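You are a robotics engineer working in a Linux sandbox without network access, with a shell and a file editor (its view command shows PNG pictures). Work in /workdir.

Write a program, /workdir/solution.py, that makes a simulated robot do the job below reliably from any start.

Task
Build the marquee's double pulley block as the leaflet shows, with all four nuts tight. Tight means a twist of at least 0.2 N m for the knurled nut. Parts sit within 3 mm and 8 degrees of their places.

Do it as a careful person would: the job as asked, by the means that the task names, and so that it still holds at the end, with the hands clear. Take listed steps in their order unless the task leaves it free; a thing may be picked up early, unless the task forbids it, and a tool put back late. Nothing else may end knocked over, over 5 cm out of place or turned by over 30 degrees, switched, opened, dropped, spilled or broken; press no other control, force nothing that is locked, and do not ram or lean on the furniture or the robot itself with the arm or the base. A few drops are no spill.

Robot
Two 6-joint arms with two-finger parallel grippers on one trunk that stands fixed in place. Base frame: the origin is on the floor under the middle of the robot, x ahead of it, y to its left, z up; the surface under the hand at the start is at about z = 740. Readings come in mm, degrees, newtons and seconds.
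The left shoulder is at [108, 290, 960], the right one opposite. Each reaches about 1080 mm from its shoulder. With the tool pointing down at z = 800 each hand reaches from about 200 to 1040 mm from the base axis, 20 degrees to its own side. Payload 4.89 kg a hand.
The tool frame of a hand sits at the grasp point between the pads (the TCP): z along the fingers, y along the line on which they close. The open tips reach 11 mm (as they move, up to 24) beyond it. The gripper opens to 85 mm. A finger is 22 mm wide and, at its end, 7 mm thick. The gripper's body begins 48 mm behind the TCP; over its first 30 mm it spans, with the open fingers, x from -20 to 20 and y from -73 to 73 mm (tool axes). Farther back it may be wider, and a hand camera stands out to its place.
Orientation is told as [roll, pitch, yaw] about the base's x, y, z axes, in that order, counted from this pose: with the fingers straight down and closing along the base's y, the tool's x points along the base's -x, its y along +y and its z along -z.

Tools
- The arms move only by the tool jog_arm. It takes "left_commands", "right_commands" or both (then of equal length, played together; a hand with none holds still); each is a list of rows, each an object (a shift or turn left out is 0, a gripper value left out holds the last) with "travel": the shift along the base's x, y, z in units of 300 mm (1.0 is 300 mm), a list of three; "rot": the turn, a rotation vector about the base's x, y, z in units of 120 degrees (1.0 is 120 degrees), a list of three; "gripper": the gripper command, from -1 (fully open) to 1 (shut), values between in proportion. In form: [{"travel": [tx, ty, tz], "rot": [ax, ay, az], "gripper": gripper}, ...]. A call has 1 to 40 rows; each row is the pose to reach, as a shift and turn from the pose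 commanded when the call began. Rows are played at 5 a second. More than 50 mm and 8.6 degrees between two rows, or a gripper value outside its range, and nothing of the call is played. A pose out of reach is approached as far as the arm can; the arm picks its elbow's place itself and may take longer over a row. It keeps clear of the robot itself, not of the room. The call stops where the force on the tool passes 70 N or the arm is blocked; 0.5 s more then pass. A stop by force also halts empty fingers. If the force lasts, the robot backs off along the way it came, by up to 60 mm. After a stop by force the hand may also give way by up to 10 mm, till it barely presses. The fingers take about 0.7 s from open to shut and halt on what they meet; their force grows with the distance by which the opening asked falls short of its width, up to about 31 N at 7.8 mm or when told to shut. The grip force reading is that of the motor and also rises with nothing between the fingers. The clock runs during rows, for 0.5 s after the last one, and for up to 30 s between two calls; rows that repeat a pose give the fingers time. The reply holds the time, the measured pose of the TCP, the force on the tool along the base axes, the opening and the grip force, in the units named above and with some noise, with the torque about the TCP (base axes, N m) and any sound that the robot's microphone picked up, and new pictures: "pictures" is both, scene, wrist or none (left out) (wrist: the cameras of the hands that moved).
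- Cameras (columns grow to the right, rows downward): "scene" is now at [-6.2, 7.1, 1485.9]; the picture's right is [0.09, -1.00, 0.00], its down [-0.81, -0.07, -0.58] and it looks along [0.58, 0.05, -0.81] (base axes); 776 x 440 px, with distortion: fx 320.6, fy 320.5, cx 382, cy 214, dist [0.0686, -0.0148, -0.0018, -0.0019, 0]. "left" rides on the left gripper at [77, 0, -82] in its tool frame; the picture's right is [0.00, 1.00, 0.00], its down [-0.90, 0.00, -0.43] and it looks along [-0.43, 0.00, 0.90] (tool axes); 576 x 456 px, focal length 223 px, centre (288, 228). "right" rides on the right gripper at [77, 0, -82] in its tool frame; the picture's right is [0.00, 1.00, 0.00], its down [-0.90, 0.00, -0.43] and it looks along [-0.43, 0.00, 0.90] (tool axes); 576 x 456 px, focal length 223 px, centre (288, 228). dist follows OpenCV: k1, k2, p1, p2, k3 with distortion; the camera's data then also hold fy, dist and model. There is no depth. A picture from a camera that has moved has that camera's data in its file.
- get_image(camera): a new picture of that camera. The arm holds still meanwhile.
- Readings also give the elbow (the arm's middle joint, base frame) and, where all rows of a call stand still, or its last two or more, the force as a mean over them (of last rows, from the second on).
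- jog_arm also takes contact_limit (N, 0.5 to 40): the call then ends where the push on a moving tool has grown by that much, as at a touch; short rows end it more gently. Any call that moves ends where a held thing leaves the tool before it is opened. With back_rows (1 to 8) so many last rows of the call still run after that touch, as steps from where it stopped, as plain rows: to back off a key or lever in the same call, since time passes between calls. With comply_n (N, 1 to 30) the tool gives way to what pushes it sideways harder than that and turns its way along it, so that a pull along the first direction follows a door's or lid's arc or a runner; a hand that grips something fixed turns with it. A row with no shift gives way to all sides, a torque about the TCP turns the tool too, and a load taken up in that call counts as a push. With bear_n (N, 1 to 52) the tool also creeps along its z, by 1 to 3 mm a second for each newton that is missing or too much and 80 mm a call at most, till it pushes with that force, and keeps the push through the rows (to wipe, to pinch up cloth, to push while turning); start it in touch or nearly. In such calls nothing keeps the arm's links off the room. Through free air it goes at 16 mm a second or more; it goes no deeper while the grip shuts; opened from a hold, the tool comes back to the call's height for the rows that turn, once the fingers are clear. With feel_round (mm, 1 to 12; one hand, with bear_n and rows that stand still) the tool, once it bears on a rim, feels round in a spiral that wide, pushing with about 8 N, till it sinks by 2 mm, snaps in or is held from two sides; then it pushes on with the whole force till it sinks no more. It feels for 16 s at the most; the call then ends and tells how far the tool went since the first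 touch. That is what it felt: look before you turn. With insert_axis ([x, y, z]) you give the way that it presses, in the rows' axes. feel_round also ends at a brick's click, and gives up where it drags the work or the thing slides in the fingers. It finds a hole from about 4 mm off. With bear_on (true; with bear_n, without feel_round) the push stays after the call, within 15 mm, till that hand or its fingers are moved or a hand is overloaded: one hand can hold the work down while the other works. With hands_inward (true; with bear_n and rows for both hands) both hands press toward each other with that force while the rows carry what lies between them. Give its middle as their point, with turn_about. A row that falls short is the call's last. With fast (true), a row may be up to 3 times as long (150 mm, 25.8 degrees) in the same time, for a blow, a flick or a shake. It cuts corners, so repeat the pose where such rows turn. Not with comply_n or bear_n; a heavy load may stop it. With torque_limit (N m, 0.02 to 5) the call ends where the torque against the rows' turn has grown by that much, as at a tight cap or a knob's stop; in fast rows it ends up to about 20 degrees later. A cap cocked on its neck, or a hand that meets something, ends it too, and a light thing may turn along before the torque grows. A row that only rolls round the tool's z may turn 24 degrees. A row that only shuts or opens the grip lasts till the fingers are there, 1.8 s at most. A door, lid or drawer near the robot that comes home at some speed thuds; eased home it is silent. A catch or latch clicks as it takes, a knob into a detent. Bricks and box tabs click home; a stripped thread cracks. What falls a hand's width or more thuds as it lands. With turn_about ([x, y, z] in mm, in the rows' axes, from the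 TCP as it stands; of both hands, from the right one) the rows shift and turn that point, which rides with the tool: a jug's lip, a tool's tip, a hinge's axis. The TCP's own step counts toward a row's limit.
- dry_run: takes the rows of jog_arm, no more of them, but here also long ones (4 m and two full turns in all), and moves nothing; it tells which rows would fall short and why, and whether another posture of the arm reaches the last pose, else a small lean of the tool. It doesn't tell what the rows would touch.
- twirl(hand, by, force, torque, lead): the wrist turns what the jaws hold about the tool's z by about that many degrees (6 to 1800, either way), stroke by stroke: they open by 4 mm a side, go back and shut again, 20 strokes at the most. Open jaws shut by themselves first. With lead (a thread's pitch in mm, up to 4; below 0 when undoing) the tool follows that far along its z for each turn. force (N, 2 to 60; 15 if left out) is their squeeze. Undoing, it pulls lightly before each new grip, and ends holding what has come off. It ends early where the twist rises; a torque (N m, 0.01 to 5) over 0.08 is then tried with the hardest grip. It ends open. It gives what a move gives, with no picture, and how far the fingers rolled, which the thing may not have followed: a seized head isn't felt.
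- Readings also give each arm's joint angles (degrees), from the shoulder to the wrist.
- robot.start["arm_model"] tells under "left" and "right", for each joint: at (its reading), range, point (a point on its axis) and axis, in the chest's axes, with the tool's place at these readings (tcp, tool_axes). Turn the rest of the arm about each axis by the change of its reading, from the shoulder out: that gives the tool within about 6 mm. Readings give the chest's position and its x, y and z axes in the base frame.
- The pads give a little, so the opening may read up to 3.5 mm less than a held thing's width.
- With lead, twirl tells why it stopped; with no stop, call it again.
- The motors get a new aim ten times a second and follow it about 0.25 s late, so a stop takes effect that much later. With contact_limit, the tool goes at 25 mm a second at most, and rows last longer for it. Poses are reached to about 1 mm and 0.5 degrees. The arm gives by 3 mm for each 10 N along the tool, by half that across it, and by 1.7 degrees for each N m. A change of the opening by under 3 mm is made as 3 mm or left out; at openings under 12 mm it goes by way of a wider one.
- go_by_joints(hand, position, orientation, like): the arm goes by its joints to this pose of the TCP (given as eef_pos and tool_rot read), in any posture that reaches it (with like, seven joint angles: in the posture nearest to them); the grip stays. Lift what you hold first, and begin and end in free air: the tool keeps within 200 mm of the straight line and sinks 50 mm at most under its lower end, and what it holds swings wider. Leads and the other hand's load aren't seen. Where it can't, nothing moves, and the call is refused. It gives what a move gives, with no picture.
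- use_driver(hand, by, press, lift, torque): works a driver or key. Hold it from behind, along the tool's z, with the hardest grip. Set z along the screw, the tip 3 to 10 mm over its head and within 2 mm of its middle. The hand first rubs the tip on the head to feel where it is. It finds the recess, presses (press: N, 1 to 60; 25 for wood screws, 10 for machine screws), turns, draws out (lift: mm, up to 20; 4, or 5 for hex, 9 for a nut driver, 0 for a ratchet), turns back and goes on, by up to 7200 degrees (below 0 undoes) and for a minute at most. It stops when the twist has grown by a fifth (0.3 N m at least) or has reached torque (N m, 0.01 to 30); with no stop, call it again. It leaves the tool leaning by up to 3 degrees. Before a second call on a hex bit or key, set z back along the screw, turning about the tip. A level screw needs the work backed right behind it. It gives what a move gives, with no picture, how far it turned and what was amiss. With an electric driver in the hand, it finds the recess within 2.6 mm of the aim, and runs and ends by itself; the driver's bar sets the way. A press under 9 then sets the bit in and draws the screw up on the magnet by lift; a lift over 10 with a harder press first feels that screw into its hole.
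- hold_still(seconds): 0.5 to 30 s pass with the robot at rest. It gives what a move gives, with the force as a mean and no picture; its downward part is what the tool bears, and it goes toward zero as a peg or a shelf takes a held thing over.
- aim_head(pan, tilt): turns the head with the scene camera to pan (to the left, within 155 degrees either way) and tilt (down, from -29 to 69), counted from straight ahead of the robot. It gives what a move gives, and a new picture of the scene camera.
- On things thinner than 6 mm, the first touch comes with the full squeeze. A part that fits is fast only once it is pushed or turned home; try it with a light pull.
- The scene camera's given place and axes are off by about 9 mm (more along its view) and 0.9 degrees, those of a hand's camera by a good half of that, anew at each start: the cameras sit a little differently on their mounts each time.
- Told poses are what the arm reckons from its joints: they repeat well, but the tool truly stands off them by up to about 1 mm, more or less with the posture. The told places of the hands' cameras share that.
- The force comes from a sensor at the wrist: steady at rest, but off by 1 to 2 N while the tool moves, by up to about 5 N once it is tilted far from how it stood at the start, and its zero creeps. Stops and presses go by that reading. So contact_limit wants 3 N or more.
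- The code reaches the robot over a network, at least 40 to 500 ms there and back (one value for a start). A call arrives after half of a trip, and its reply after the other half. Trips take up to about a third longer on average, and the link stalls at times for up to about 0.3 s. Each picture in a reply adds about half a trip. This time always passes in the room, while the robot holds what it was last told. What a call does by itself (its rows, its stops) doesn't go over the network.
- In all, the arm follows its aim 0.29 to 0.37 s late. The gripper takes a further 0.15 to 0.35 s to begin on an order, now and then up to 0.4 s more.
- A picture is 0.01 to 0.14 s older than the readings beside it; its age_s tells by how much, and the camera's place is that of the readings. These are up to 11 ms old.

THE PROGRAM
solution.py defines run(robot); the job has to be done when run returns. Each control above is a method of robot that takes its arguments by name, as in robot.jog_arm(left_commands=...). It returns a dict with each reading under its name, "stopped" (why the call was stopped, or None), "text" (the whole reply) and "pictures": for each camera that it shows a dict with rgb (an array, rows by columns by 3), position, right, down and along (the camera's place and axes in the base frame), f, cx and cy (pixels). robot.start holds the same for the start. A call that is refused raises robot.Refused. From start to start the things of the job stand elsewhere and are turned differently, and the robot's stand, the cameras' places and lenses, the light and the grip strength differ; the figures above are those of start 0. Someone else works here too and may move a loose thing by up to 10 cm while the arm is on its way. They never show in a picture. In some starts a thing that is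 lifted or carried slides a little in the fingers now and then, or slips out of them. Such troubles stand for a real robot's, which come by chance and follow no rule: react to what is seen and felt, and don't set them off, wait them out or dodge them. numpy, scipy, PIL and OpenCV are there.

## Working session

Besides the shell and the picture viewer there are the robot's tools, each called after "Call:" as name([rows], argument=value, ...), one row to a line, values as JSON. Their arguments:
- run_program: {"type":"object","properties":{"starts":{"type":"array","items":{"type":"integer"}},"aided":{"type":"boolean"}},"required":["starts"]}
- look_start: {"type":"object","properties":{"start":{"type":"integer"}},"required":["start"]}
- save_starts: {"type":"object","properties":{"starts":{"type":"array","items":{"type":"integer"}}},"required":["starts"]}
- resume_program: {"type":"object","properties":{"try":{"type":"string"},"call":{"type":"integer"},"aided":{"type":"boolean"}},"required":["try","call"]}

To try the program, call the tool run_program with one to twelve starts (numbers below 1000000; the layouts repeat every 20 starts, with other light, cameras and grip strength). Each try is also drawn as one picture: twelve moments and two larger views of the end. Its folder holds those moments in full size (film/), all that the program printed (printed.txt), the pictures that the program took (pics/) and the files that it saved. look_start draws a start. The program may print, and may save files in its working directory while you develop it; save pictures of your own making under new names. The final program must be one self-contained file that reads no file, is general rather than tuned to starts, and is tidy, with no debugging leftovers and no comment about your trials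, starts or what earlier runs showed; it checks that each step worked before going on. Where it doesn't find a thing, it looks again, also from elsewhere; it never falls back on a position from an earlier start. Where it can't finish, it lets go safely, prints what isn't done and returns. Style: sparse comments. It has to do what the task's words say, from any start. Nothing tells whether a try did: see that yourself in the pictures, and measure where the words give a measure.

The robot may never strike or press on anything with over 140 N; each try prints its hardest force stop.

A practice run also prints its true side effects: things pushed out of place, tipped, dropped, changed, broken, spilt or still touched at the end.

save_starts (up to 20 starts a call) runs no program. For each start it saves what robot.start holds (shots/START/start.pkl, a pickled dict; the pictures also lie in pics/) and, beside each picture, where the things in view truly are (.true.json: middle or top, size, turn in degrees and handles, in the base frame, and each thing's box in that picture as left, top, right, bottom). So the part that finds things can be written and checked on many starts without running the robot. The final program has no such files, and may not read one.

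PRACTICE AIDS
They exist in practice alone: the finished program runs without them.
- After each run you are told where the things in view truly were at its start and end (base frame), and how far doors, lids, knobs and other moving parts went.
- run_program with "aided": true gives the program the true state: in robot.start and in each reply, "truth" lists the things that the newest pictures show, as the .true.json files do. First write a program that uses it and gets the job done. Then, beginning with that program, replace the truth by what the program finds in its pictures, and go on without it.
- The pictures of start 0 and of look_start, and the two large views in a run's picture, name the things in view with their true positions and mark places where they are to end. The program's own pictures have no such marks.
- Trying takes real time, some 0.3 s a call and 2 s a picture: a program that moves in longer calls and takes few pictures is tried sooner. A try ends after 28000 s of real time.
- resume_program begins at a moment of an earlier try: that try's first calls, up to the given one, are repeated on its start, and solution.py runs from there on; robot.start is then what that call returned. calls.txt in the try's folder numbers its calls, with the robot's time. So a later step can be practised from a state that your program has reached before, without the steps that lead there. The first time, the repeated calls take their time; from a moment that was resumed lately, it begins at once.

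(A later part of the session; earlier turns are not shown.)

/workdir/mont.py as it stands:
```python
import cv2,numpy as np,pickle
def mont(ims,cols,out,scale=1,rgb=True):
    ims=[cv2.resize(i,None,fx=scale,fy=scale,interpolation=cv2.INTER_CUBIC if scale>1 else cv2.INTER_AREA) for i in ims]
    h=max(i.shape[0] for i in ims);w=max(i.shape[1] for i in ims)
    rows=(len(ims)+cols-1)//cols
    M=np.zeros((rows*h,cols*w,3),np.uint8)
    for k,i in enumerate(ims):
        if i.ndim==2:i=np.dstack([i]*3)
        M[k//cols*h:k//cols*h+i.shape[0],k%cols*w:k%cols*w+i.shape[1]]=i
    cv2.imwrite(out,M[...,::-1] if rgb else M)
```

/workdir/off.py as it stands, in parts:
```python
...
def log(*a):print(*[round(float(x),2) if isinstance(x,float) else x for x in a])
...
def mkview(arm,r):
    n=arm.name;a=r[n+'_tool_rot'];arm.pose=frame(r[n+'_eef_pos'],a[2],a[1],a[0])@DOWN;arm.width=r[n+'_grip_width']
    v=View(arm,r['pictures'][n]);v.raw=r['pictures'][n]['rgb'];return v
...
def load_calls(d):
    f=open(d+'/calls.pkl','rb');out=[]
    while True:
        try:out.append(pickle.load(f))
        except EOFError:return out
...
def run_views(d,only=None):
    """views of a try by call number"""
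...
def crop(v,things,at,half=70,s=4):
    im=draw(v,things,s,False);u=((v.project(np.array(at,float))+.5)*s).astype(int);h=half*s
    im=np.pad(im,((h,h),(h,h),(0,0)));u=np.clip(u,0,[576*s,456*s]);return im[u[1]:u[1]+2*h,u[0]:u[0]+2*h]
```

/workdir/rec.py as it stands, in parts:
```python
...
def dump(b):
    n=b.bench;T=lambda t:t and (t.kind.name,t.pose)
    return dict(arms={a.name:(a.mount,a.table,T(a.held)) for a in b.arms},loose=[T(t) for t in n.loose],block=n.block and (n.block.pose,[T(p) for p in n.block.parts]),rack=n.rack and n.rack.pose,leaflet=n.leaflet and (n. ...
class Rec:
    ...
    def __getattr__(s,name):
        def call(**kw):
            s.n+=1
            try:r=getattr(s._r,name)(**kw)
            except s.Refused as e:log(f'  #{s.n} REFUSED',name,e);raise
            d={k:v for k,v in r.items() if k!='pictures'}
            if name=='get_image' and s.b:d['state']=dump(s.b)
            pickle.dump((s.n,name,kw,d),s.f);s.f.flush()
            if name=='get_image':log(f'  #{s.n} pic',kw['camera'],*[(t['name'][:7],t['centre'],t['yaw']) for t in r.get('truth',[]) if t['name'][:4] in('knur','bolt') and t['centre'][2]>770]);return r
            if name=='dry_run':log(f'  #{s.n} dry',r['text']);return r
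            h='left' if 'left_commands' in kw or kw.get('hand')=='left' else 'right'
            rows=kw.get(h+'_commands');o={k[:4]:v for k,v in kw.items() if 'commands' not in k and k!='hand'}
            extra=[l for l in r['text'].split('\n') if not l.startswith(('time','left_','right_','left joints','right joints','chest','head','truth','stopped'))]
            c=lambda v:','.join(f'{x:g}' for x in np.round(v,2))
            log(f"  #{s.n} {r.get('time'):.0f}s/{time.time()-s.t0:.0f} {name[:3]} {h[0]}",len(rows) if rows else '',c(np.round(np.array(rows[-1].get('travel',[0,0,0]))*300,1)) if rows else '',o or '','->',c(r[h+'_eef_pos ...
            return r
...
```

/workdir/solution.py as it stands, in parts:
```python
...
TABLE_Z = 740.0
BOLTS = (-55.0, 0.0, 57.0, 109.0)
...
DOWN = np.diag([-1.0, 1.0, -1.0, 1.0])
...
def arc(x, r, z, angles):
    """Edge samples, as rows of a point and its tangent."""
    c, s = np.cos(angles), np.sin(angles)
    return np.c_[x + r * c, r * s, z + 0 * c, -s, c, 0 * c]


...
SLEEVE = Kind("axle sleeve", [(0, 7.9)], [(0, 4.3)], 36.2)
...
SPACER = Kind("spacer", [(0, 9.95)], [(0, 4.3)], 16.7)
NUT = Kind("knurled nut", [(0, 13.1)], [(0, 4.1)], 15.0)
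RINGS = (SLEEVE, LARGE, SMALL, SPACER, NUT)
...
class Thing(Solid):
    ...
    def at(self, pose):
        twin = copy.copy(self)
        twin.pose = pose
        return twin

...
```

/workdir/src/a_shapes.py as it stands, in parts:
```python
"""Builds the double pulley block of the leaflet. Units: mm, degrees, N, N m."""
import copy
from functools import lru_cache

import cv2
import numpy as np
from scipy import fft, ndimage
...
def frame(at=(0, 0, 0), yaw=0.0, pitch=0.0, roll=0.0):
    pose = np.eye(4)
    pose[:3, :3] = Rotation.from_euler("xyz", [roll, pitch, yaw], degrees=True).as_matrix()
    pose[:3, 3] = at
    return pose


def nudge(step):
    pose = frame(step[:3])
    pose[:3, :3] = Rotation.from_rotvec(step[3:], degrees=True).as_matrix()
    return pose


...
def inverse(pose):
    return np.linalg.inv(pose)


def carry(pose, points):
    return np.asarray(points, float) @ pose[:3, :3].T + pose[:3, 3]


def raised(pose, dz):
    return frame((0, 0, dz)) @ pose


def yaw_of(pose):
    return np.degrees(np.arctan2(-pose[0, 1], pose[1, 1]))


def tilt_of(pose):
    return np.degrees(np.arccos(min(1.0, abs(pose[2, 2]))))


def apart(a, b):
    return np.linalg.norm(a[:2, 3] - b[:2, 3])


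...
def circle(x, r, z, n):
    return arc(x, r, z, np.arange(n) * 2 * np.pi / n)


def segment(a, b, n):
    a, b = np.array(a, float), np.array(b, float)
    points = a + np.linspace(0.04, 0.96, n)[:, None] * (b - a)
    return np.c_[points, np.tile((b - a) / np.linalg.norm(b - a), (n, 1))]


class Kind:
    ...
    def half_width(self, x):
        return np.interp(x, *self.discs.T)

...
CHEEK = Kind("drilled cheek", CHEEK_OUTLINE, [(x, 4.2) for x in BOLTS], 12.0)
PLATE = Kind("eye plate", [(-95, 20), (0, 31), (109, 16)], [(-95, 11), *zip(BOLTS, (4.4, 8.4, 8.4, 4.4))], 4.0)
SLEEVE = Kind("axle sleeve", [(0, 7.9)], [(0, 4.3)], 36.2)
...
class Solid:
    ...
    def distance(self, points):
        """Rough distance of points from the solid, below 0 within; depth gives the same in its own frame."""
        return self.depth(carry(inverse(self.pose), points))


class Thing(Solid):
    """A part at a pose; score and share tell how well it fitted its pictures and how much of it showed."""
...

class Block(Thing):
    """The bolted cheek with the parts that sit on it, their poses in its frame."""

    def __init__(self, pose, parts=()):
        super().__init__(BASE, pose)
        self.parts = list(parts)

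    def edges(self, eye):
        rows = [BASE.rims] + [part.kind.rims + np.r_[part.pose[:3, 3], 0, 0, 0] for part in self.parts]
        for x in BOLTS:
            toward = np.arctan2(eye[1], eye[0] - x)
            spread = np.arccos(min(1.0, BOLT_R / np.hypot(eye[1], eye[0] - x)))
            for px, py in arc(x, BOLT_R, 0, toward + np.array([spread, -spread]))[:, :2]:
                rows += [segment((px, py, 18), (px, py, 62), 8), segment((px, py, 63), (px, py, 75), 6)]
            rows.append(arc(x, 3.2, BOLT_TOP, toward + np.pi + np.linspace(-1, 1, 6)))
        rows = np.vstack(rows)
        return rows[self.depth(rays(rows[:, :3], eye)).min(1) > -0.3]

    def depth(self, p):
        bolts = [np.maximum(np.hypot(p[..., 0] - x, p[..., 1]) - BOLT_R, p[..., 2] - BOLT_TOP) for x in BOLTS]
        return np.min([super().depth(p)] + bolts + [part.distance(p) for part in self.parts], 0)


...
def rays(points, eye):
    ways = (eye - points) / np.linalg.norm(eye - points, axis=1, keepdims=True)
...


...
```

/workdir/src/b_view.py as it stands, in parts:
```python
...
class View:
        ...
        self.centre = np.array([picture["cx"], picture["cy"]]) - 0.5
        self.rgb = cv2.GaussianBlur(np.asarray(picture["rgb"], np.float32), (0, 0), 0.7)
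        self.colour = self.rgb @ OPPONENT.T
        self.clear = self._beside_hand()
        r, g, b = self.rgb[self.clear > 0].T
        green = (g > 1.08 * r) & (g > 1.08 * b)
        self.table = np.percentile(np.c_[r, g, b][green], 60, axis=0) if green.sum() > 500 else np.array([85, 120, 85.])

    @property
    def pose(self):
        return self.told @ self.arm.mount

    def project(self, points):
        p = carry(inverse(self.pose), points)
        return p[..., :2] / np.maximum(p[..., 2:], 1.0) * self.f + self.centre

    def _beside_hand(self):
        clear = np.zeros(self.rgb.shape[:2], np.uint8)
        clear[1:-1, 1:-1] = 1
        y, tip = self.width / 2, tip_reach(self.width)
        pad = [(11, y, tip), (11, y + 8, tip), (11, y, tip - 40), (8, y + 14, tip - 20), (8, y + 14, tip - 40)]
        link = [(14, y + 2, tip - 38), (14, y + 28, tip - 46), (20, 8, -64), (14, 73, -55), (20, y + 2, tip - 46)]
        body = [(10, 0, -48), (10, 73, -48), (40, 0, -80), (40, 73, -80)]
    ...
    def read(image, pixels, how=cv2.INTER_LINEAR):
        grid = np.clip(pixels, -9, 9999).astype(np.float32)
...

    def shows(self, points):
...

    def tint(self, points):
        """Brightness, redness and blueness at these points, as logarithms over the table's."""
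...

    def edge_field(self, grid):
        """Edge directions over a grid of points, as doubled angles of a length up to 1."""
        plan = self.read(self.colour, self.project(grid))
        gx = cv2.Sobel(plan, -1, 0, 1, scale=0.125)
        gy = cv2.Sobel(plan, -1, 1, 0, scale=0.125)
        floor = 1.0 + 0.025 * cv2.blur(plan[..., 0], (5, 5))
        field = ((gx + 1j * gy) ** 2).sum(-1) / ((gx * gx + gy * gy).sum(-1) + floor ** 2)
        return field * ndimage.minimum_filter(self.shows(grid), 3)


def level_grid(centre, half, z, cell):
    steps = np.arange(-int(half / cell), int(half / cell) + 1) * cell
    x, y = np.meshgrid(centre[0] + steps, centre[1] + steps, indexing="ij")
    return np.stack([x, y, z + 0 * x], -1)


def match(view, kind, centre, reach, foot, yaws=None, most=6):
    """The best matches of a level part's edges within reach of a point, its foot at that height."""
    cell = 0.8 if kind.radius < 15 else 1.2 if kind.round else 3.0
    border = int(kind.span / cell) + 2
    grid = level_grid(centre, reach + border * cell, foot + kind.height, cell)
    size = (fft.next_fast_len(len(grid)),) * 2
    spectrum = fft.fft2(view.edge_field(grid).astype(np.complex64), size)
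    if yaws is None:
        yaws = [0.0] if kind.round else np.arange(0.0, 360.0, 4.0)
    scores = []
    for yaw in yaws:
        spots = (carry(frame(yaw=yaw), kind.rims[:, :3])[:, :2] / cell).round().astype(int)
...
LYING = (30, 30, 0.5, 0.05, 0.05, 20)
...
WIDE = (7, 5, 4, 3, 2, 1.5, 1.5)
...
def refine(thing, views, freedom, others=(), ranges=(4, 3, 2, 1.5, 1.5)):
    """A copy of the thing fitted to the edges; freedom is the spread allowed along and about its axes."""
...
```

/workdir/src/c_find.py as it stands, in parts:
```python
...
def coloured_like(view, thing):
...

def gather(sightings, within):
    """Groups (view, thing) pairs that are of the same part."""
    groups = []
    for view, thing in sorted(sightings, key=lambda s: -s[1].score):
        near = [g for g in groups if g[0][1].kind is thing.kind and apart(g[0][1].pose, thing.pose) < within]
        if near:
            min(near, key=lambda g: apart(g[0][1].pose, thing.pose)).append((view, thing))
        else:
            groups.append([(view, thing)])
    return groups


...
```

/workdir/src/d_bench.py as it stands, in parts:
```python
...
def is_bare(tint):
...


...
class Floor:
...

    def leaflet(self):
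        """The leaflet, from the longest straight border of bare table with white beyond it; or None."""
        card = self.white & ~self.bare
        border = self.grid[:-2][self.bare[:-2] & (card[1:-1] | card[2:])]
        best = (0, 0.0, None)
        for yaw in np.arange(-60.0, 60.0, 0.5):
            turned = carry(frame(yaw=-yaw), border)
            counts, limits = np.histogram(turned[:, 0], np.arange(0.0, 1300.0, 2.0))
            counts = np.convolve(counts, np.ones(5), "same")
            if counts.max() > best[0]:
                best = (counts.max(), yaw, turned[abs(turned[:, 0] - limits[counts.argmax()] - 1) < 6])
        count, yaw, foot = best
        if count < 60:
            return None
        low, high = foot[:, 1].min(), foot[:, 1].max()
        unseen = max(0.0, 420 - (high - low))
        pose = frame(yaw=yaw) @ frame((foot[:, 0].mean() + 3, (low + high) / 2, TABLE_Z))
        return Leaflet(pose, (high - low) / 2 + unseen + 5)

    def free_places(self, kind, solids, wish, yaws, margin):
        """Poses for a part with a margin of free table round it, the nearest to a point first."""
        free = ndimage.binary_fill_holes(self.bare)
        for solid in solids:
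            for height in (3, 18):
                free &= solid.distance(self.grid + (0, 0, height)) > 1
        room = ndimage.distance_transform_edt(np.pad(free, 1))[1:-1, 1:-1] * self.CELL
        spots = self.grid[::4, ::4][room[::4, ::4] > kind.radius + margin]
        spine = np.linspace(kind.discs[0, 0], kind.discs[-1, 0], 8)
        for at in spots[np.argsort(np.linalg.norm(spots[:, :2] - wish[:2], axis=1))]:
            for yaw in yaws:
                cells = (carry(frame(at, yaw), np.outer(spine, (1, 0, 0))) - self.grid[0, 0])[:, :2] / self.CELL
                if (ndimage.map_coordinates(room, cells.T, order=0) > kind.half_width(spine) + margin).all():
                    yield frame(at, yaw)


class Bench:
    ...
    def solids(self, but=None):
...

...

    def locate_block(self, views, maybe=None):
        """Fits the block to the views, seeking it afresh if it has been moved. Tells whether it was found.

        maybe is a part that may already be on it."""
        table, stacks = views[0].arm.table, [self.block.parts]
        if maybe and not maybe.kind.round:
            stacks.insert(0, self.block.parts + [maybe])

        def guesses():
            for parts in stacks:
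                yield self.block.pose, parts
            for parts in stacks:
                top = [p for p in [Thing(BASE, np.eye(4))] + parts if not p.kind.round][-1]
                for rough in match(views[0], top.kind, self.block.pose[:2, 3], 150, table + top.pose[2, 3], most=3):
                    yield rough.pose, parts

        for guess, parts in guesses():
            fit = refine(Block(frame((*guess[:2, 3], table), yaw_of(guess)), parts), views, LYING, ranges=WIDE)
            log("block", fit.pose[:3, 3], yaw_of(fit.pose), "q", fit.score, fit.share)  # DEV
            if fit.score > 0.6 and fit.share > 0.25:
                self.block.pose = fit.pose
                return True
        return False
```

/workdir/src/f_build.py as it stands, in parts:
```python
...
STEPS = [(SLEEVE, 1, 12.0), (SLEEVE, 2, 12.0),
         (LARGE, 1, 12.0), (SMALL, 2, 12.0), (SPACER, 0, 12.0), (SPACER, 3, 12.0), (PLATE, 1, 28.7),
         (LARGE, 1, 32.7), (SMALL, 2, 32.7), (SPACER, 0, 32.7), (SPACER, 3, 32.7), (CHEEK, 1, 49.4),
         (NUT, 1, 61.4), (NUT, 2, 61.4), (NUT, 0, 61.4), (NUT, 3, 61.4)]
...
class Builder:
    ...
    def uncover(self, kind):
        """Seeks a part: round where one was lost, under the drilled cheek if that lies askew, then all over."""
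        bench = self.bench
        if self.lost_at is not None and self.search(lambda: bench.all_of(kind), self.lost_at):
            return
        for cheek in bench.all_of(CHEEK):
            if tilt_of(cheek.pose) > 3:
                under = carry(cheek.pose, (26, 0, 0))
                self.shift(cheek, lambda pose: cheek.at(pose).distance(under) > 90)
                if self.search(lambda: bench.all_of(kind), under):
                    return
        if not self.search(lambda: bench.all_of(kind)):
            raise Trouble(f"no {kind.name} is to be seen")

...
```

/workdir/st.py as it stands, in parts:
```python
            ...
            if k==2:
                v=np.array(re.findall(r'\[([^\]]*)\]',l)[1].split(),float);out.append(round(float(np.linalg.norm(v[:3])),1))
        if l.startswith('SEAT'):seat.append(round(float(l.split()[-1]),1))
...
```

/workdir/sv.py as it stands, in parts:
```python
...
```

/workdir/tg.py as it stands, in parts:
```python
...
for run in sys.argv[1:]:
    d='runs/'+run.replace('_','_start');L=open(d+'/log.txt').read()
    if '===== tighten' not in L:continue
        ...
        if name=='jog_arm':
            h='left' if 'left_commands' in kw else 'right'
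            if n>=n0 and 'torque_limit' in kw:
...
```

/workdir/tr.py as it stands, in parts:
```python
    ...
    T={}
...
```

View /tmp/a.png

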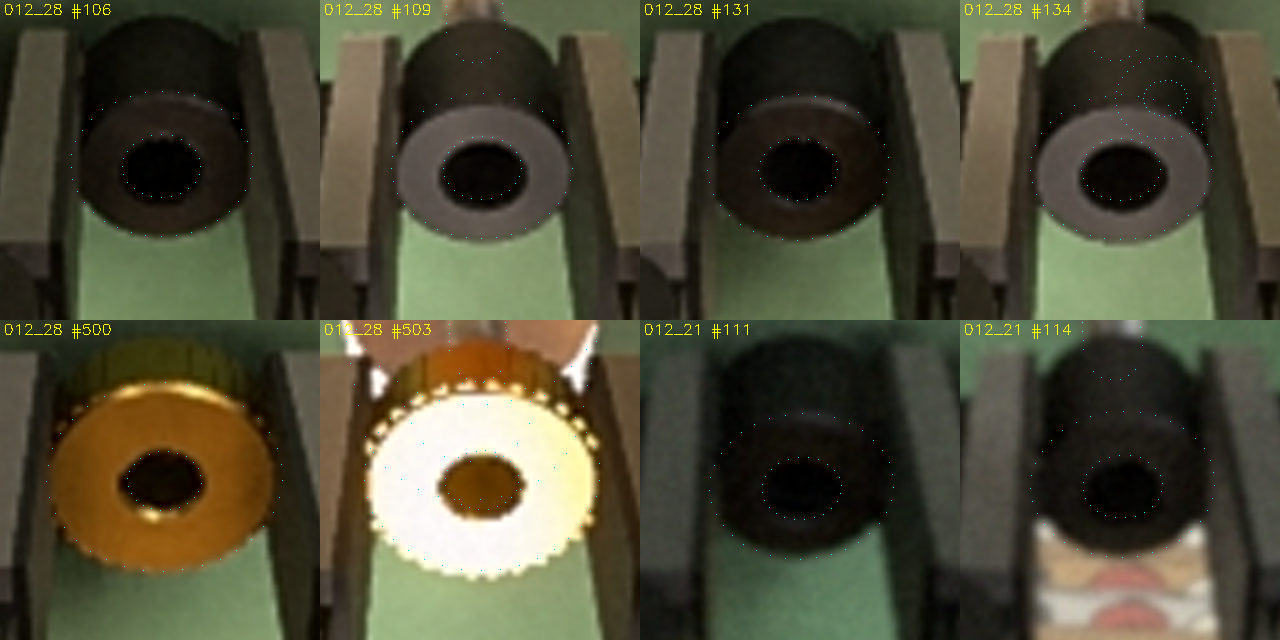

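```bash
cd /workdir; cat > t10.py <<'E'
from off import *
import off
class Full(Thing):
    def edges(self, eye):
        r, hole, top = self.kind.radius, self.kind.holes[0][1], self.kind.height
        toward = np.arctan2(eye[1], eye[0])
        spread = np.arccos(min(1.0, r / np.hypot(*eye[:2])))
        rows = [segment((x, y, 0), (x, y, top), int(top / 2.5)) for x, y in arc(0, r, 0, toward + np.array([spread, -spread]))[:, :2]]
        rows += [circle(0, r, top, 28), arc(0, r, 0, toward + np.linspace(-spread, spread, 14))]
        if self.hole: rows.append(circle(0, hole, top, 14))
        return np.vstack(rows)
def gap(view,block,part,cls,hole=True,play=0.01):
    seat=block.pose@part.pose;p=cls(part.kind,part.pose);p.hole=hole
    fit=max((refine(p.at(raised(seat,g)),[view],(play,play,3,.01,.01,.01),[block],(3,2,1.5)) for g in ((0,3,6,9) if part.kind is NUT else (0,))),key=lambda f:f.score)
    return fit.score,fit.pose[2,3]-seat[2,3],coloured_like(view,fit)
res=[]
for run in ['012_21','012_26','012_28','012_33','012_35','011_30','011_24','008_20']:
    V=run_views(run)
    for n,v in V.items():
        B=v.bench.block
        if not B or v.load or len(B.parts)>=16 or abs(v.tool[2,3]-870)>3:continue
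        k,bolt,z=STEPS[len(B.parts)];part=Thing(k,frame((BOLTS[bolt],0,z)))
        if not k.round or apart(B.pose@part.pose,v.tool)>10:continue
        fit=refine(B,[v],LYING,ranges=WIDE)
        if fit.score<.6:continue
        cases=[(part,None)]
        if len(B.parts)<15:
            k2,b2,z2=STEPS[len(B.parts)+1]
            if k2.round:cases.append((Thing(k2,frame((BOLTS[b2],0,z2))),False))
        L=open('runs/'+run.replace('_','_start')+'/log.txt').read();pre=L[:L.index(f'#{n} pic')];
        head=pre[pre.rindex('====='):].split('\n')[0];present='SEAT' in pre[pre.index(head):]
        for p,t in cases:
            res.append((run,n,p.kind.name,present if t is None else t,gap(v,fit,p,Thing),gap(v,fit,p,Full),gap(v,fit,p,Full,False,0.3)))
pickle.dump(res,open('/tmp/gap.pkl','wb'))
for k in RINGS:
    for j,name in ((4,'top'),(5,'full'),(6,'full-nohole-play')):
        P=np.array([r[j] for r in res if r[2]==k.name and r[3]]);N=np.array([r[j] for r in res if r[2]==k.name and not r[3]])
        print(k.name,name,len(P),len(N),'P',np.sort(P[:,0])[:4],'gap',P[:,1].min().round(1),P[:,1].max().round(1),'col',P[:,2].mean().round(2),'N',np.sort(N[:,0])[-4:],N[:,2].mean().round(2))
E
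python t10.py
```

```text
axle sleeve top 14 7 P [0.7  0.78 0.8  0.8 ] gap -1.7 0.8 col 0.93 N [0.27 0.3  0.35 0.39] 0.0
axle sleeve full 14 7 P [0.72 0.72 0.84 0.86] gap -0.9 1.1 col 0.93 N [0.18 0.2  0.22 0.26] 0.0
axle sleeve full-nohole-play 14 7 P [0.78 0.82 0.89 0.89] gap -0.8 1.2 col 0.93 N [0.09 0.14 0.18 0.26] 0.0
large sheave top 15 7 P [0.38 0.6  0.73 0.74] gap -0.7 1.6 col 1.0 N [0.21 0.22 0.24 0.24] 0.0
large sheave full 15 7 P [0.37 0.7  0.73 0.77] gap -0.5 2.0 col 1.0 N [0.1  0.12 0.15 0.21] 0.0
large sheave full-nohole-play 15 7 P [0.28 0.83 0.9  0.94] gap -0.5 2.0 col 1.0 N [0.06 0.06 0.07 0.13] 0.0
small sheave top 12 18 P [0.79 0.81 0.83 0.83] gap -0.6 1.1 col 0.83 N [0.27 0.32 0.37 0.38] 0.0
small sheave full 12 18 P [0.67 0.68 0.68 0.75] gap 0.1 1.4 col 0.83 N [0.18 0.19 0.2  0.21] 0.0
small sheave full-nohole-play 12 18 P [0.75 0.78 0.87 0.88] gap -0.7 1.3 col 0.83 N [0.1  0.11 0.15 0.16] 0.0
spacer top 24 87 P [0.62 0.64 0.69 0.71] gap -1.4 1.4 col 0.96 N [0.55 0.56 0.58 0.59] 0.01
spacer full 24 87 P [0.62 0.8  0.81 0.83] gap -0.5 2.5 col 0.96 N [0.39 0.44 0.49 0.56] 0.01
spacer full-nohole-play 24 87 P [0.76 0.84 0.84 0.86] gap -0.8 2.5 col 0.96 N [0.43 0.44 0.5  0.56] 0.01
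knurled nut top 39 50 P [0.42 0.58 0.7  0.72] gap -1.5 7.6 col 0.97 N [0.47 0.48 0.5  0.52] 0.04
knurled nut full 39 50 P [0.19 0.57 0.59 0.59] gap -1.5 7.8 col 0.97 N [0.4  0.4  0.42 0.5 ] 0.04
knurled nut full-nohole-play 39 50 P [0.09 0.56 0.59 0.63] gap -1.1 7.7 col 0.97 N [0.3 0.4 0.5 0.5] 0.06
```

```bash
cd /workdir; python - <<'E'
import pickle
for r in pickle.load(open('/tmp/gap.pkl','rb')):
    if r[3] and (r[6][0]<.7 or not r[6][2]) or not r[3] and r[6][2]:print(r[:4],[(round(float(a),2),round(float(b),1),bool(c)) for a,b,c in r[4:]])
E
./lg 012_33 298 308 120 | grep -v "^ #.*->"; ./lg 012_35 396 403 120| grep -v "^ #.*->"; python sv.py 012_33 304 389 012_35 400 472 012_21 372 012_26 349 c=60 s=4 z=15 n=3 2>&1 | tail -1
```

```text
('012_21', 146, 'spacer', True) [(0.71, 0.3, False), (0.81, 0.9, False), (0.86, 0.4, False)]
('012_21', 225, 'small sheave', True) [(0.93, 0.5, False), (0.77, 0.7, False), (0.78, 0.1, False)]
('012_21', 356, 'knurled nut', True) [(0.88, -0.7, True), (0.72, -0.6, True), (0.65, -0.3, True)]
('012_21', 356, 'knurled nut', False) [(0.37, 0.1, False), (0.25, 0.1, False), (0.2, 9.0, True)]
('012_21', 378, 'knurled nut', True) [(0.77, 6.8, True), (0.59, 6.6, True), (0.69, 7.0, True)]
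('012_21', 437, 'knurled nut', True) [(0.95, -0.7, True), (0.74, -0.6, True), (0.69, -0.2, True)]
('012_26', 294, 'knurled nut', True) [(0.93, -0.5, True), (0.68, -0.4, True), (0.65, -0.2, True)]
('012_26', 353, 'knurled nut', False) [(0.37, -0.4, True), (0.22, -0.4, True), (0.19, 9.2, True)]
('012_26', 355, 'knurled nut', True) [(0.97, 6.4, True), (0.74, 6.4, True), (0.67, 6.7, True)]
('012_26', 374, 'knurled nut', False) [(0.32, -0.1, True), (0.23, 7.0, True), (0.29, 7.0, True)]
('012_28', 98, 'small sheave', True) [(0.96, 0.9, False), (0.93, 1.2, False), (0.96, 0.8, False)]
('012_28', 452, 'knurled nut', True) [(0.72, -1.5, True), (0.63, -1.5, True), (0.69, -0.2, True)]
('012_28', 493, 'knurled nut', True) [(0.7, -1.3, True), (0.63, -1.5, True), (0.56, -1.1, True)]
('012_33', 414, 'knurled nut', True) [(0.77, -0.4, True), (0.62, -0.4, True), (0.69, -0.2, True)]
('012_33', 416, 'knurled nut', True) [(0.83, -0.1, True), (0.6, -0.3, True), (0.69, -0.2, True)]
('012_33', 417, 'knurled nut', True) [(0.82, -0.1, True), (0.59, -0.2, True), (0.69, -0.0, True)]
('012_35', 216, 'spacer', False) [(0.26, -1.0, True), (0.17, -1.7, True), (0.09, -1.4, True)]
('012_35', 365, 'knurled nut', True) [(0.8, -1.0, True), (0.69, -1.0, True), (0.65, 0.0, True)]
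('012_35', 402, 'knurled nut', True) [(0.58, -0.3, True), (0.6, 0.2, True), (0.59, -0.5, True)]
('012_35', 404, 'knurled nut', True) [(0.73, 1.0, True), (0.57, 1.2, True), (0.63, -0.4, True)]
('012_35', 413, 'knurled nut', True) [(0.88, -1.1, True), (0.68, -1.2, True), (0.63, -0.9, True)]
('011_30', 46, 'axle sleeve', True) [(0.8, -0.3, False), (0.92, 0.3, False), (0.95, 0.0, False)]
('008_20', 196, 'large sheave', True) [(0.38, -0.4, True), (0.37, -0.2, True), (0.28, -0.5, True)]
('008_20', 303, 'knurled nut', True) [(0.42, -0.8, False), (0.19, -0.7, False), (0.09, 5.2, False)]
 #299 pic left
held [ -0.27 0.04 -26.47 -0.01 0.23 49.7 ] + [-0.02 0.14 0.01 -0. -0. -0. ] q 0.7 0.73
block [565.28 258.46 740.84] 103.55 q 0.77 0.84
PROBE knurled nut 77.0 [0. 0.] 0.56 [ 0.13 -0.1 0.31 0.06 -0.13 -0.12]
SEAT knurled nut 0.28
 #304 pic left
block [565.63 257.8 740.07] 103.59 q 0.71 0.88
GAP [ 0.01 -0. 7.41 -0. 0. 0. ] 0.55 1.0
GAP [ 0.02 -0.01 16.77 0. -0. -0. ] 0.17 1.0
TROUBLE the nut isn't to be seen on its bolt
===== knurled nut [57. 0. 61.4]
 #306 pic left
block [565.38 258.74 740.58] 103.46 q 0.7 0.9
GAP [-0. -0. 5.89 -0. 0. -0. ] 0.87 1.0
 #308 pic left
block [565.37 258.76 740.56] 103.46 q 0.7 0.9
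GAP [-0. -0. 5.83 -0. -0. -0. ] 0.85 1.0
stroke ((39.9), (150)) 29
 #400 pic left
block [652.32 197.81 740.65] 158.89 q 0.78 0.97
GAP [ 0. 0. -0.76 -0. 0. -0. ] 0.55 1.0
GAP [ 0.01 -0.01 16.19 -0. 0. -0. ] 0.15 1.0
TROUBLE the nut isn't to be seen on its bolt
===== knurled nut [57. 0. 61.4]
 #402 pic left
block [652.35 198.07 740.51] 158.87 q 0.79 0.98
GAP [ 0. -0. 0.06 0. 0. -0. ] 0.65 1.0
KeyError: 349
```

View /tmp/a.png

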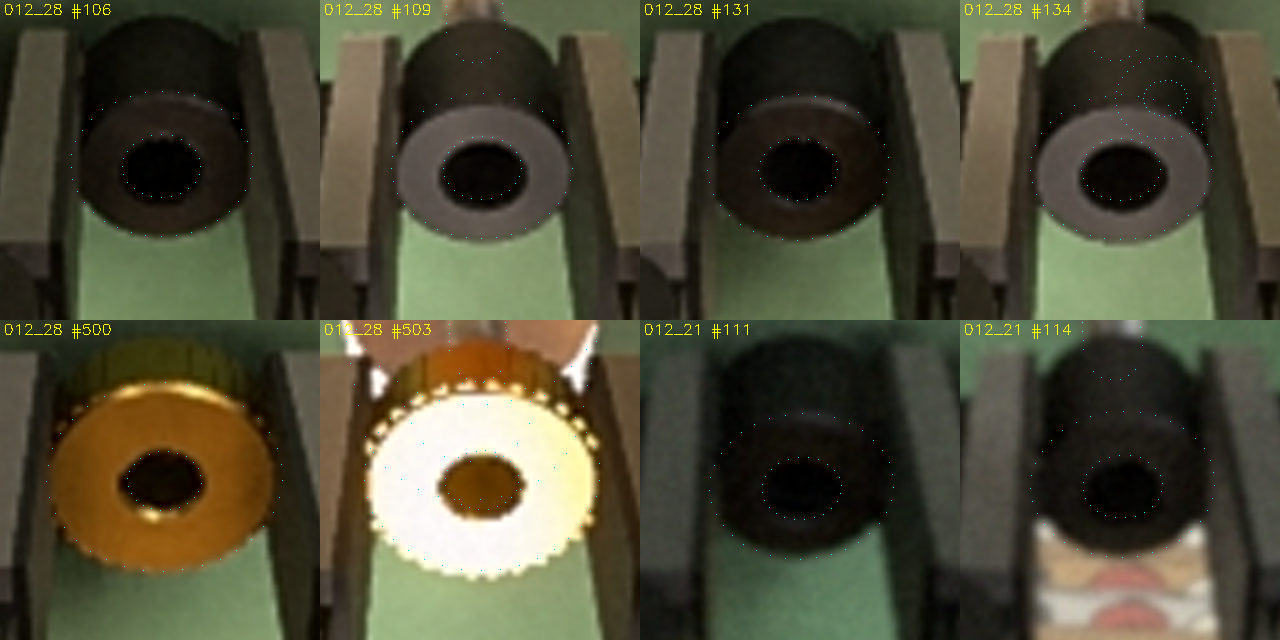

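```bash
cd /workdir; rm -rf src_bak2; cp -r src src_bak2; echo '{}' > cfg.json; cat > ed.py <<'E'
def sub(f,a,b):
    f='/workdir/src/'+[x for x in __import__('os').listdir('/workdir/src') if x[0]==f][0]
    s=open(f).read();assert s.count(a)==1,(f,a,s.count(a));open(f,'w').write(s.replace(a,b))
def span(f,a,b,new):
    """replace from a up to (not including) b"""
    f='/workdir/src/'+[x for x in __import__('os').listdir('/workdir/src') if x[0]==f][0]
    s=open(f).read();assert s.count(a)==1,(f,a,s.count(a));i=s.index(a);j=s.index(b,i+1) if b else len(s);open(f,'w').write(s[:i]+new+s[j:])
E
python - <<'E'
from ed import *
sub('a','from functools import lru_cache','from functools import cached_property, lru_cache')
sub('a','''    def edges(self, eye):
        return self.kind.rims
''','''    @property
    def middle(self):
        return carry(self.pose, (self.kind.discs[[0, -1], 0].mean(), 0, self.kind.height / 2))

    def edges(self, eye):
        return self.kind.rims
''')
sub('a','class Block(Thing):','''class Ring(Thing):
    """A round part with its whole outline, so that it can be told in any attitude."""

    @classmethod
    def around(cls, kind, middle, yaw, tilt):
        return cls(kind, frame(middle, yaw, tilt) @ frame((0, 0, -kind.height / 2)))

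    def edges(self, eye):
        r, top = self.kind.radius, self.kind.height
        toward, spread = np.arctan2(eye[1], eye[0]), np.arccos(r / max(r, np.hypot(*eye[:2])))
        sides = arc(0, r, 0, toward + np.array([spread, -spread]))[:2 * (spread > 0), :2]
        rows = [segment((x, y, 0), (x, y, top), int(top / 2.5)) for x, y in sides]
        for z, height in ((0, -eye[2]), (top, eye[2] - top)):
            if height > 0.25 * np.linalg.norm(eye):
                rows += [circle(0, r, z, 28), circle(0, self.kind.holes[0][1], z, 10)]
            elif spread > 0:
                rows.append(arc(0, r, z, toward + np.linspace(-spread, spread, 14)))
        return np.vstack(rows)


class Block(Thing):''')
span('b','    def edge_field','def level_grid','''    def edge_field(self, grid):
        plan = self.read(self.colour, self.project(grid))
        return edge_ways(plan) * ndimage.minimum_filter(self.shows(grid), 3)

    @cached_property
    def ways(self):
        return np.pad(edge_ways(self.colour) * self.clear, 60).astype(np.complex64)

    def likeness(self, thing, within=0):
        """How well a thing's edges match the picture, for each shift of up to so many rows and columns."""
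        rows = thing.edges(carry(inverse(thing.pose), self.pose[:3, 3]))
        pixels = self.project(carry(thing.pose, rows[:, :3]))
        along = (self.project(carry(thing.pose, rows[:, :3] + 0.1 * rows[:, 3:])) - pixels) @ (1j, 1) + 1e-9
        windows = np.lib.stride_tricks.sliding_window_view(self.ways, (2 * within + 1,) * 2)
        i, j = np.clip(pixels[:, ::-1].round() + 60 - within, 0, np.array(windows.shape[:2]) - 1).astype(int).T
        return np.tensordot(-(along.conj() / along).astype(np.complex64), windows[i, j], 1).real / len(rows)


def edge_ways(image):
    """Edge directions, as doubled angles of a length up to 1."""
    gx = cv2.Sobel(image, -1, 0, 1, scale=0.125)
    gy = cv2.Sobel(image, -1, 1, 0, scale=0.125)
    floor = 1.0 + 0.025 * cv2.blur(image[..., 0], (5, 5))
    return ((gx + 1j * gy) ** 2).sum(-1) / ((gx * gx + gy * gy).sum(-1) + floor ** 2)


''')
sub('c','def gather(','''def rest_height(kind, tilt):
    """The height of a tilted ring's middle over its lowest point."""
    return kind.radius * abs(np.sin(np.radians(tilt))) + kind.height / 2 * abs(np.cos(np.radians(tilt)))


def guess_rings(view, kind, point, feet):
    """The best guesses from one view at a ring that lies near a point in any attitude."""
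    guesses, within = [], 22
    for tilt, count in ((0, 1), (18, 8), (36, 12), (60, 16), (90, 18)):
        for yaw, foot in product(np.arange(count) * (180 if tilt == 90 else 360) / count, feet):
            ring = Ring.around(kind, (*point[:2], view.arm.table + foot + rest_height(kind, tilt)), yaw, tilt)
            scores = view.likeness(ring, within)
            shift = np.array(np.unravel_index(scores.argmax(), scores.shape))[::-1] - within
            scale = carry(inverse(view.pose), ring.middle)[2] / view.f
            guesses.append(Ring(kind, frame(view.pose[:3, :2] @ shift * scale) @ ring.pose, scores.max()))
    return sorted(guesses, key=lambda ring: -ring.score)[:6]


def settle(ring, views, solids):
    """Fits a guess to the views and lays it squarely on its end or side where it nearly lies so."""
    kind, table = ring.kind, views[0].arm.table
    ring = refine(ring, views, (5, 5, 5, 10, 10, 0.01), solids, (3, 2, 1.5, 1.5))
    axis = ring.pose[:3, 2] * np.copysign(1, ring.pose[2, 2])
    middle, tilt = ring.middle, tilt_of(ring.pose)
    for square, slack in ((0, 5), (90, 14)):
        if abs(tilt - square) < slack and abs(middle[2] - table - rest_height(kind, square)) < 2.5:
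            tilt, middle[2] = square, table + rest_height(kind, square)
    ring.pose = Ring.around(kind, middle, np.degrees(np.arctan2(axis[1], axis[0])), tilt).pose
    sunk = middle[2] - rest_height(kind, tilt) < table - 2.5 or any(s.distance(middle) < 4 for s in solids)
    ring.score *= not sunk and ring.share > 0.6
    return ring


def hunt(views, kind, points, feet, solids):
    """The ring near one of the points, its lowest point at about one of these heights, that fits all views best."""
    guesses = []
    for view in views:
        own = [ring for point in points for ring in guess_rings(view, kind, point, feet)]
        own = [ring for ring in own if all(s.distance(ring.middle) > 0 for s in solids)]
        for ring in sorted(own, key=lambda r: -r.score)[:20]:
            ray = (ring.middle - view.pose[:3, 3]) / np.linalg.norm(ring.middle - view.pose[:3, 3])
            slid = [ring.at(frame(depth * ray) @ ring.pose) for depth in range(-10, 11, 2)]
            for each in slid:
                each.score = np.mean([other.likeness(each) for other in views])
            guesses.append(max(slid, key=lambda r: r.score))
    fits = [settle(ring, views, [s for s in solids if s.distance(ring.middle) < 70])
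            for ring in sorted(guesses, key=lambda r: -r.score)[:8]]
    return max(fits, key=lambda r: r.score + bool(r.score) * np.mean([view.likeness(r) for view in views]), default=None)


def gather(''')
sub('a','import copy\n','import copy\n')
sub('a','lru_cache\n\nimport cv2','lru_cache\nfrom itertools import product\n\nimport cv2')
sub('d','    def locate_block','''    def strangers(self, view):
        """Places where the table was bare and a view now shows something that isn't known."""
        eye = view.pose[:3, 3]
        grid = level_grid(eye, 1.2 * (eye[2] - TABLE_Z), TABLE_Z, 2.5)
        odd = view.shows(grid) & ~is_bare(view.tint(grid)) & (self.floor.lookup(self.floor.bare, grid) > 0)
        for solid in self.solids():
            near = odd & (solid.distance(grid) < 100)
            odd[near] = solid.distance(rays(grid[near], eye)).min(1) > 3
        labels, count = ndimage.label(ndimage.binary_opening(odd, np.ones((2, 2))))
        patches = [grid[labels == i + 1] for i in range(count)]
        return [patch.mean(0) + 0.04 * (eye - patch.mean(0)) for patch in patches if len(patch) > 11]

    def locate_block''')
sub('d','    def leaflet(self):','''    def lookup(self, layer, points):
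        cells = (points - self.grid[0, 0])[..., :2] / self.CELL
        return ndimage.map_coordinates(layer, np.moveaxis(cells, -1, 0), order=0)

    def leaflet(self):''')
sub('d','''                cells = (carry(frame(at, yaw), np.outer(spine, (1, 0, 0))) - self.grid[0, 0])[:, :2] / self.CELL
                if (ndimage.map_coordinates(room, cells.T, order=0) > kind.half_width(spine) + margin).all():''','''                points = carry(frame(at, yaw), np.outer(spine, (1, 0, 0)))
                if (self.lookup(room, points) > kind.half_width(spine) + margin).all():''')
E
cat > t11.py <<'E'
from off import *
import time
for run,ns,at in (('011_37',[60,62,64,66,68,70,72,74,92,94,96,98,100,102,104,112,120,122,129,131],(824,219)),('012_24',range(39,75),(477,329))):
    V=run_views(run,list(ns));t=time.time();near=[]
    for n,v in V.items():
        S=v.bench.strangers(v);print(n,[p[:2].round() for p in S],end=' | ')
        near+=[(np.linalg.norm(v.pose[:2,3]-at),n,p) for p in S if np.linalg.norm(p[:2]-at)<25]
    print('\nt/view',(time.time()-t)/len(V));near.sort(key=lambda x:x[0]);views=[V[n] for _,n,_ in near[:3]]
    for k in (SLEEVE,SPACER,NUT):
        t=time.time();r=hunt(views,k,[near[0][2]],(0,14),views[0].bench.solids())
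        print(k.name,[n for _,n,_ in near[:3]],r.middle,yaw_of(r.pose),tilt_of(r.pose),r.score,r.share,[float(v.likeness(r)[0,0].round(2)) for v in views],time.time()-t)
E
python t11.py 2>&1 | sed 's/array//g'
```

```text
60 [([645., 172.]), ([826., 220.])] | 62 [([831., 215.])] | 64 [([833., 216.])] | 66 [([646., 172.]), ([824., 220.])] | 68 [([824., 218.])] | 70 [] | 72 [([823., 221.])] | 74 [([812., 230.])] | 92 [([751., 124.])] | 94 [] | 96 [] | 98 [([713., 136.]), ([784.,  91.])] | 100 [] | 102 [] | 104 [] | 112 [] | 120 [([827., 219.])] | 122 [] | 129 [([557.,  32.])] | 131 [([830., 214.])] | 
t/view 0.04881032705307007
axle sleeve [68, 62, 72] [823.64 218.57 747.86] -38.119189022387516 89.99999999999999 0.8041958327877515 1.0 [0.44999998807907104, 0.4099999964237213, 0.5099999904632568] 0.5192561149597168
spacer [68, 62, 72] [827.91 211.25 751.32] 61.71005869699614 35.24436480922218 0.4380434703956334 1.0 [0.23000000417232513, 0.3100000023841858, 0.41999998688697815] 0.5169327259063721
knurled nut [68, 62, 72] [830.15 218.08 760.11] -173.73107597067155 41.48771324230374 0.2721893552208682 1.0 [0.3799999952316284, 0.28999999165534973, 0.12999999523162842] 0.5532901287078857
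42 [] | 44 [] | 46 [] | 48 [] | 50 [] | 53 [([788., 215.])] | 56 [([657.,  21.])] | 62 [] | 65 [] | 67 [] | 69 [] | 71 [([939., 404.])] | 73 [] | 
t/view 0.038086194258469805
Traceback (most recent call last):
  File "/workdir/t11.py", line 10, in <module>
    t=time.time();r=hunt(views,k,[near[0][2]],(0,14),views[0].bench.solids())
                                  ~~~~^^^
IndexError: list index out of range
```

```bash
cd /workdir; ./lg 012_24 36 50 110 | grep -v pic; python - <<'E'
from off import *
ims=[]
for run,n,p in (('011_37',60,(645,172)),('011_37',92,(751,124)),('011_37',98,(750,110)),('011_37',129,(557,32)),('012_24',53,(788,215)),('012_24',56,(657,21)),('012_24',42,(477,329)),('012_24',44,(477,329))):
    v=run_views(run,[n])[n];ims.append(crop(v,v.bench.loose+[v.bench.block],(*p,745),40,3))
mont(ims,4,'/tmp/a.png')
E
```

```text
 #36 93s/138 l 3 0,0,0 -> 472.7,348.9,785 -0.2,0.1,9.9 F -0.18,0.09,0.78 M -0.01,-0.08,0.02 w 16.0 44 
held [ -0.07 0.11 -45.06 0.21 -0.08 -9.9 ] + [-0.25 0.13 0. 0. -0. 0. ] q 0.58 0.72
 #38 95s/142 l 17 112.9,-330.7,102.4 -> 480.2,327.5,871.4 0,0.2,9.4 F -0.1,0,0.4 M -0.01,-0.01,-0.02 w 0.0 32 
TROUBLE the left hand was stopped on its way (STOP 4 : the held thing left the tool; the commanded pose is now
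 #39 96s/143 l 3 0,0,0 -> 480.3,327.3,871.4 -0.1,0.2,9.4 F -0.07,0.2,0.3 M -0.06,0,0 w 0.0 32 
 #40 98s/145 l 3 0,0,0 -> 480.3,327.3,871.4 -0.1,0.2,9.4 F -0.08,0.19,0.29 M -0.01,0.01,0 w 10.1 0 
===== axle sleeve [ 0. 0. 12.]
 #41 100s/147 l 10 104.8,-309.2,-1.4 -> 584.9,17.9,870 0.2,0,-25.6 F 0.16,-0.37,0.44 M -0.07,0,0.01 w 85.1 0 
block [585.02 18.01 739.49] -86.43 q 0.98 0.84
GAP [ 0. -0. 13.3 -0. 0. -0. ] 0.41 0.77
GAP [ 0. -0. 14.65 -0. 0. 0. ] 0.43 0.77
 #43 103s/150 l 9 0,0.1,0 -> 585.1,18,870.1 0.1,0,-75.9 F 0.07,0.17,0.4 M -0.02,0.03,0.01 w 85.1 0 
block [585.21 17.59 739.45] -86.52 q 0.97 1.0
GAP [ 0. -0. 14.55 -0. 0. 0. ] 0.39 0.77
GAP [ 0. -0. 22.47 -0. -0. -0. ] 0.38 0.87
 #45 107s/154 l 16 -0,0.1,-0 -> 584.9,18,869.9 0.3,0,24.1 F 0.12,0.29,0.48 M -0.07,0.01,0.02 w 85.1 0 
block [584.91 18.13 739.6 ] -86.47 q 0.97 1.0
GAP [ 0. -0. 0.9 -0. 0. -0. ] 0.28 0.77
GAP [ 0. -0. 15.29 -0. -0. -0. ] 0.46 0.77
plans [(11.1, 'left', ([760.62, 219.91, 739.94]))]
 #47 110s/158 l 8 175.6,201.7,0 -> 760.3,220.5,869.9 -0.2,0.1,-10 F 0.34,0.42,0.35 M -0.01,-0.02,0.01 w 46.4 0
found axle sleeve [760.98 220.17 739.94 -0. 0. -0. ] 1.0 1.0
 #49 113s/162 l 5 0.4,0.1,-61.3 -> 761,220.6,808.6 -0.2,0.1,-10 F 0.27,0.23,0.28 M -0.06,-0.02,0.01 w 26.5 0 
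found axle sleeve [761.14 220.28 739.94 -0. -0. 0. ] 0.98 1.0
```

View /tmp/a.png

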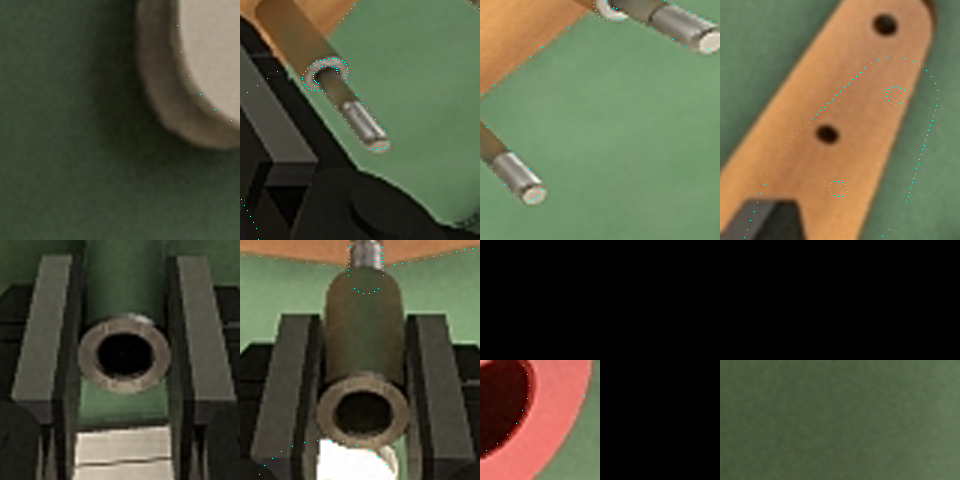

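```bash
cd /workdir; python - <<'E'
from off import *
import re
rows=[]
for d in sorted(glob.glob('runs/01[12]_*')):
    L=open(d+'/log.txt').read();C={c[0]:c for c in load_calls(d)}
    for sec in L.split('=====')[1:]:
        if 'SEAT' not in sec:continue
        H=[np.array(re.findall(r'\[([^\]]*)\]',l)[1].split(),float) for l in sec.split('\n') if l.startswith('held')]
        P=[np.array(re.findall(r'\[([^\]]*)\]',l)[0].split(),float) for l in sec.split('\n') if l.startswith('held')]
        name=sec.split('[')[0].strip()
        if name in('eye plate','drilled cheek'):continue
        R=(DOWN@nudge(P[-1]))[:2,:2];a,b=R@H[-2][:2],R@H[-1][:2]
        pr=[];n=0
        for l in sec.split('\n'):
            if l.startswith('  #'):n=int(l.split()[0][1:])
            if l.startswith('PROBE'):
                f=float(l.split(']')[1].split()[0]);h='left' if 'left_commands' in C[n][2] else 'right'
                F=lambda n:np.array(C[n][3].get(h+'_mean force',C[n][3][h+'_contact_force']))
                T=(frame(yaw=C[n][3][h+'_tool_rot'][2])@DOWN)[:3,:3]
                pr.append((l.split('[')[0].split()[-1][:2],l.split('[')[1].split(']')[0],(T.T@(F(n)-F(n-1)))[:2].round(1) if f>3.5 else 'ok'))
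        rows.append((name,a,b))
        if any(not isinstance(p[2],str) for p in pr):print(d[5:],name,a,b,str(pr).replace('array','').replace("'",''))
for k in RINGS:
    A=np.array([np.r_[r[1],r[2],r[1]+r[2]] for r in rows if r[0]==k.name]);print(k.name,len(A),A.mean(0),A.std(0))
E
```

```text
011_start21 spacer [-0.05  0.75] [-0.69 -0.32] [(77, 0. 0., ([-1.1, -1. ])), (77, -1.  0., ok)]
011_start26 spacer [-0.11  0.01] [-0.02  0.27] [(77, 0. 0., ([-1.7, -1.9])), (77, -1.  0., ok)]
011_start28 small sheave [0.21 0.31] [ 0.54 -0.38] [(77, 0. 0., ok), (48, 0. 0., ([ 2. , -1.7])), (48, -1.  0., ([ 2. , -1.6])), (48, 1. 0., ok)]
012_start26 large sheave [ 0.15 -0.6 ] [-0.3  -0.06] [(77, 0. 0., ok), (48, 0. 0., ([0.3, 1.1])), (48, -1.  0., ([3.1, 0.5])), (48, 1. 0., ok)]
012_start26 knurled nut [-0.14 -0.19] [ 0.23 -0.16] [(77, 0. 0., ([1.3, 0.7])), (77, -1.  0., ([ 2. , -0.3])), (77, 1. 0., ok)]
012_start33 small sheave [-0.04  0.08] [0.38 0.38] [(77, 0. 0., ok), (48, 0. 0., ([0.7, 2.1])), (48, -1.  0., ([0.3, 2.2])), (48, 1. 0., ok)]
012_start35 large sheave [ 0.28 -0.35] [0.15 0.17] [(77, 0. 0., ok), (48, 0. 0., ([ 0.5, -0.1])), (48, -1.  0., ([1.8, 0.4])), (48, 1. 0., ok)]
012_start35 spacer [-0.35  0.18] [-0.07 -0.6 ] [(77, 0. 0., ([-1.4,  0.5])), (77, -1.  0., ok)]
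axle sleeve 26 [-0.25  0.17  0.03 -0.02 -0.21  0.15] [0.23 0.46 0.19 0.18 0.32 0.47]
large sheave 17 [ 0.03  0.15  0.09 -0.03  0.12  0.12] [0.29 0.43 0.23 0.1  0.29 0.44]
small sheave 17 [0.05 0.07 0.28 0.02 0.33 0.09] [0.2  0.39 0.2  0.21 0.2  0.3 ]
spacer 34 [-0.09  0.12 -0.23 -0.02 -0.32  0.1 ] [0.28 0.32 0.39 0.3  0.42 0.4 ]
knurled nut 20 [-0.08  0.14  0.02 -0.05 -0.06  0.1 ] [0.2  0.28 0.28 0.16 0.33 0.33]
```

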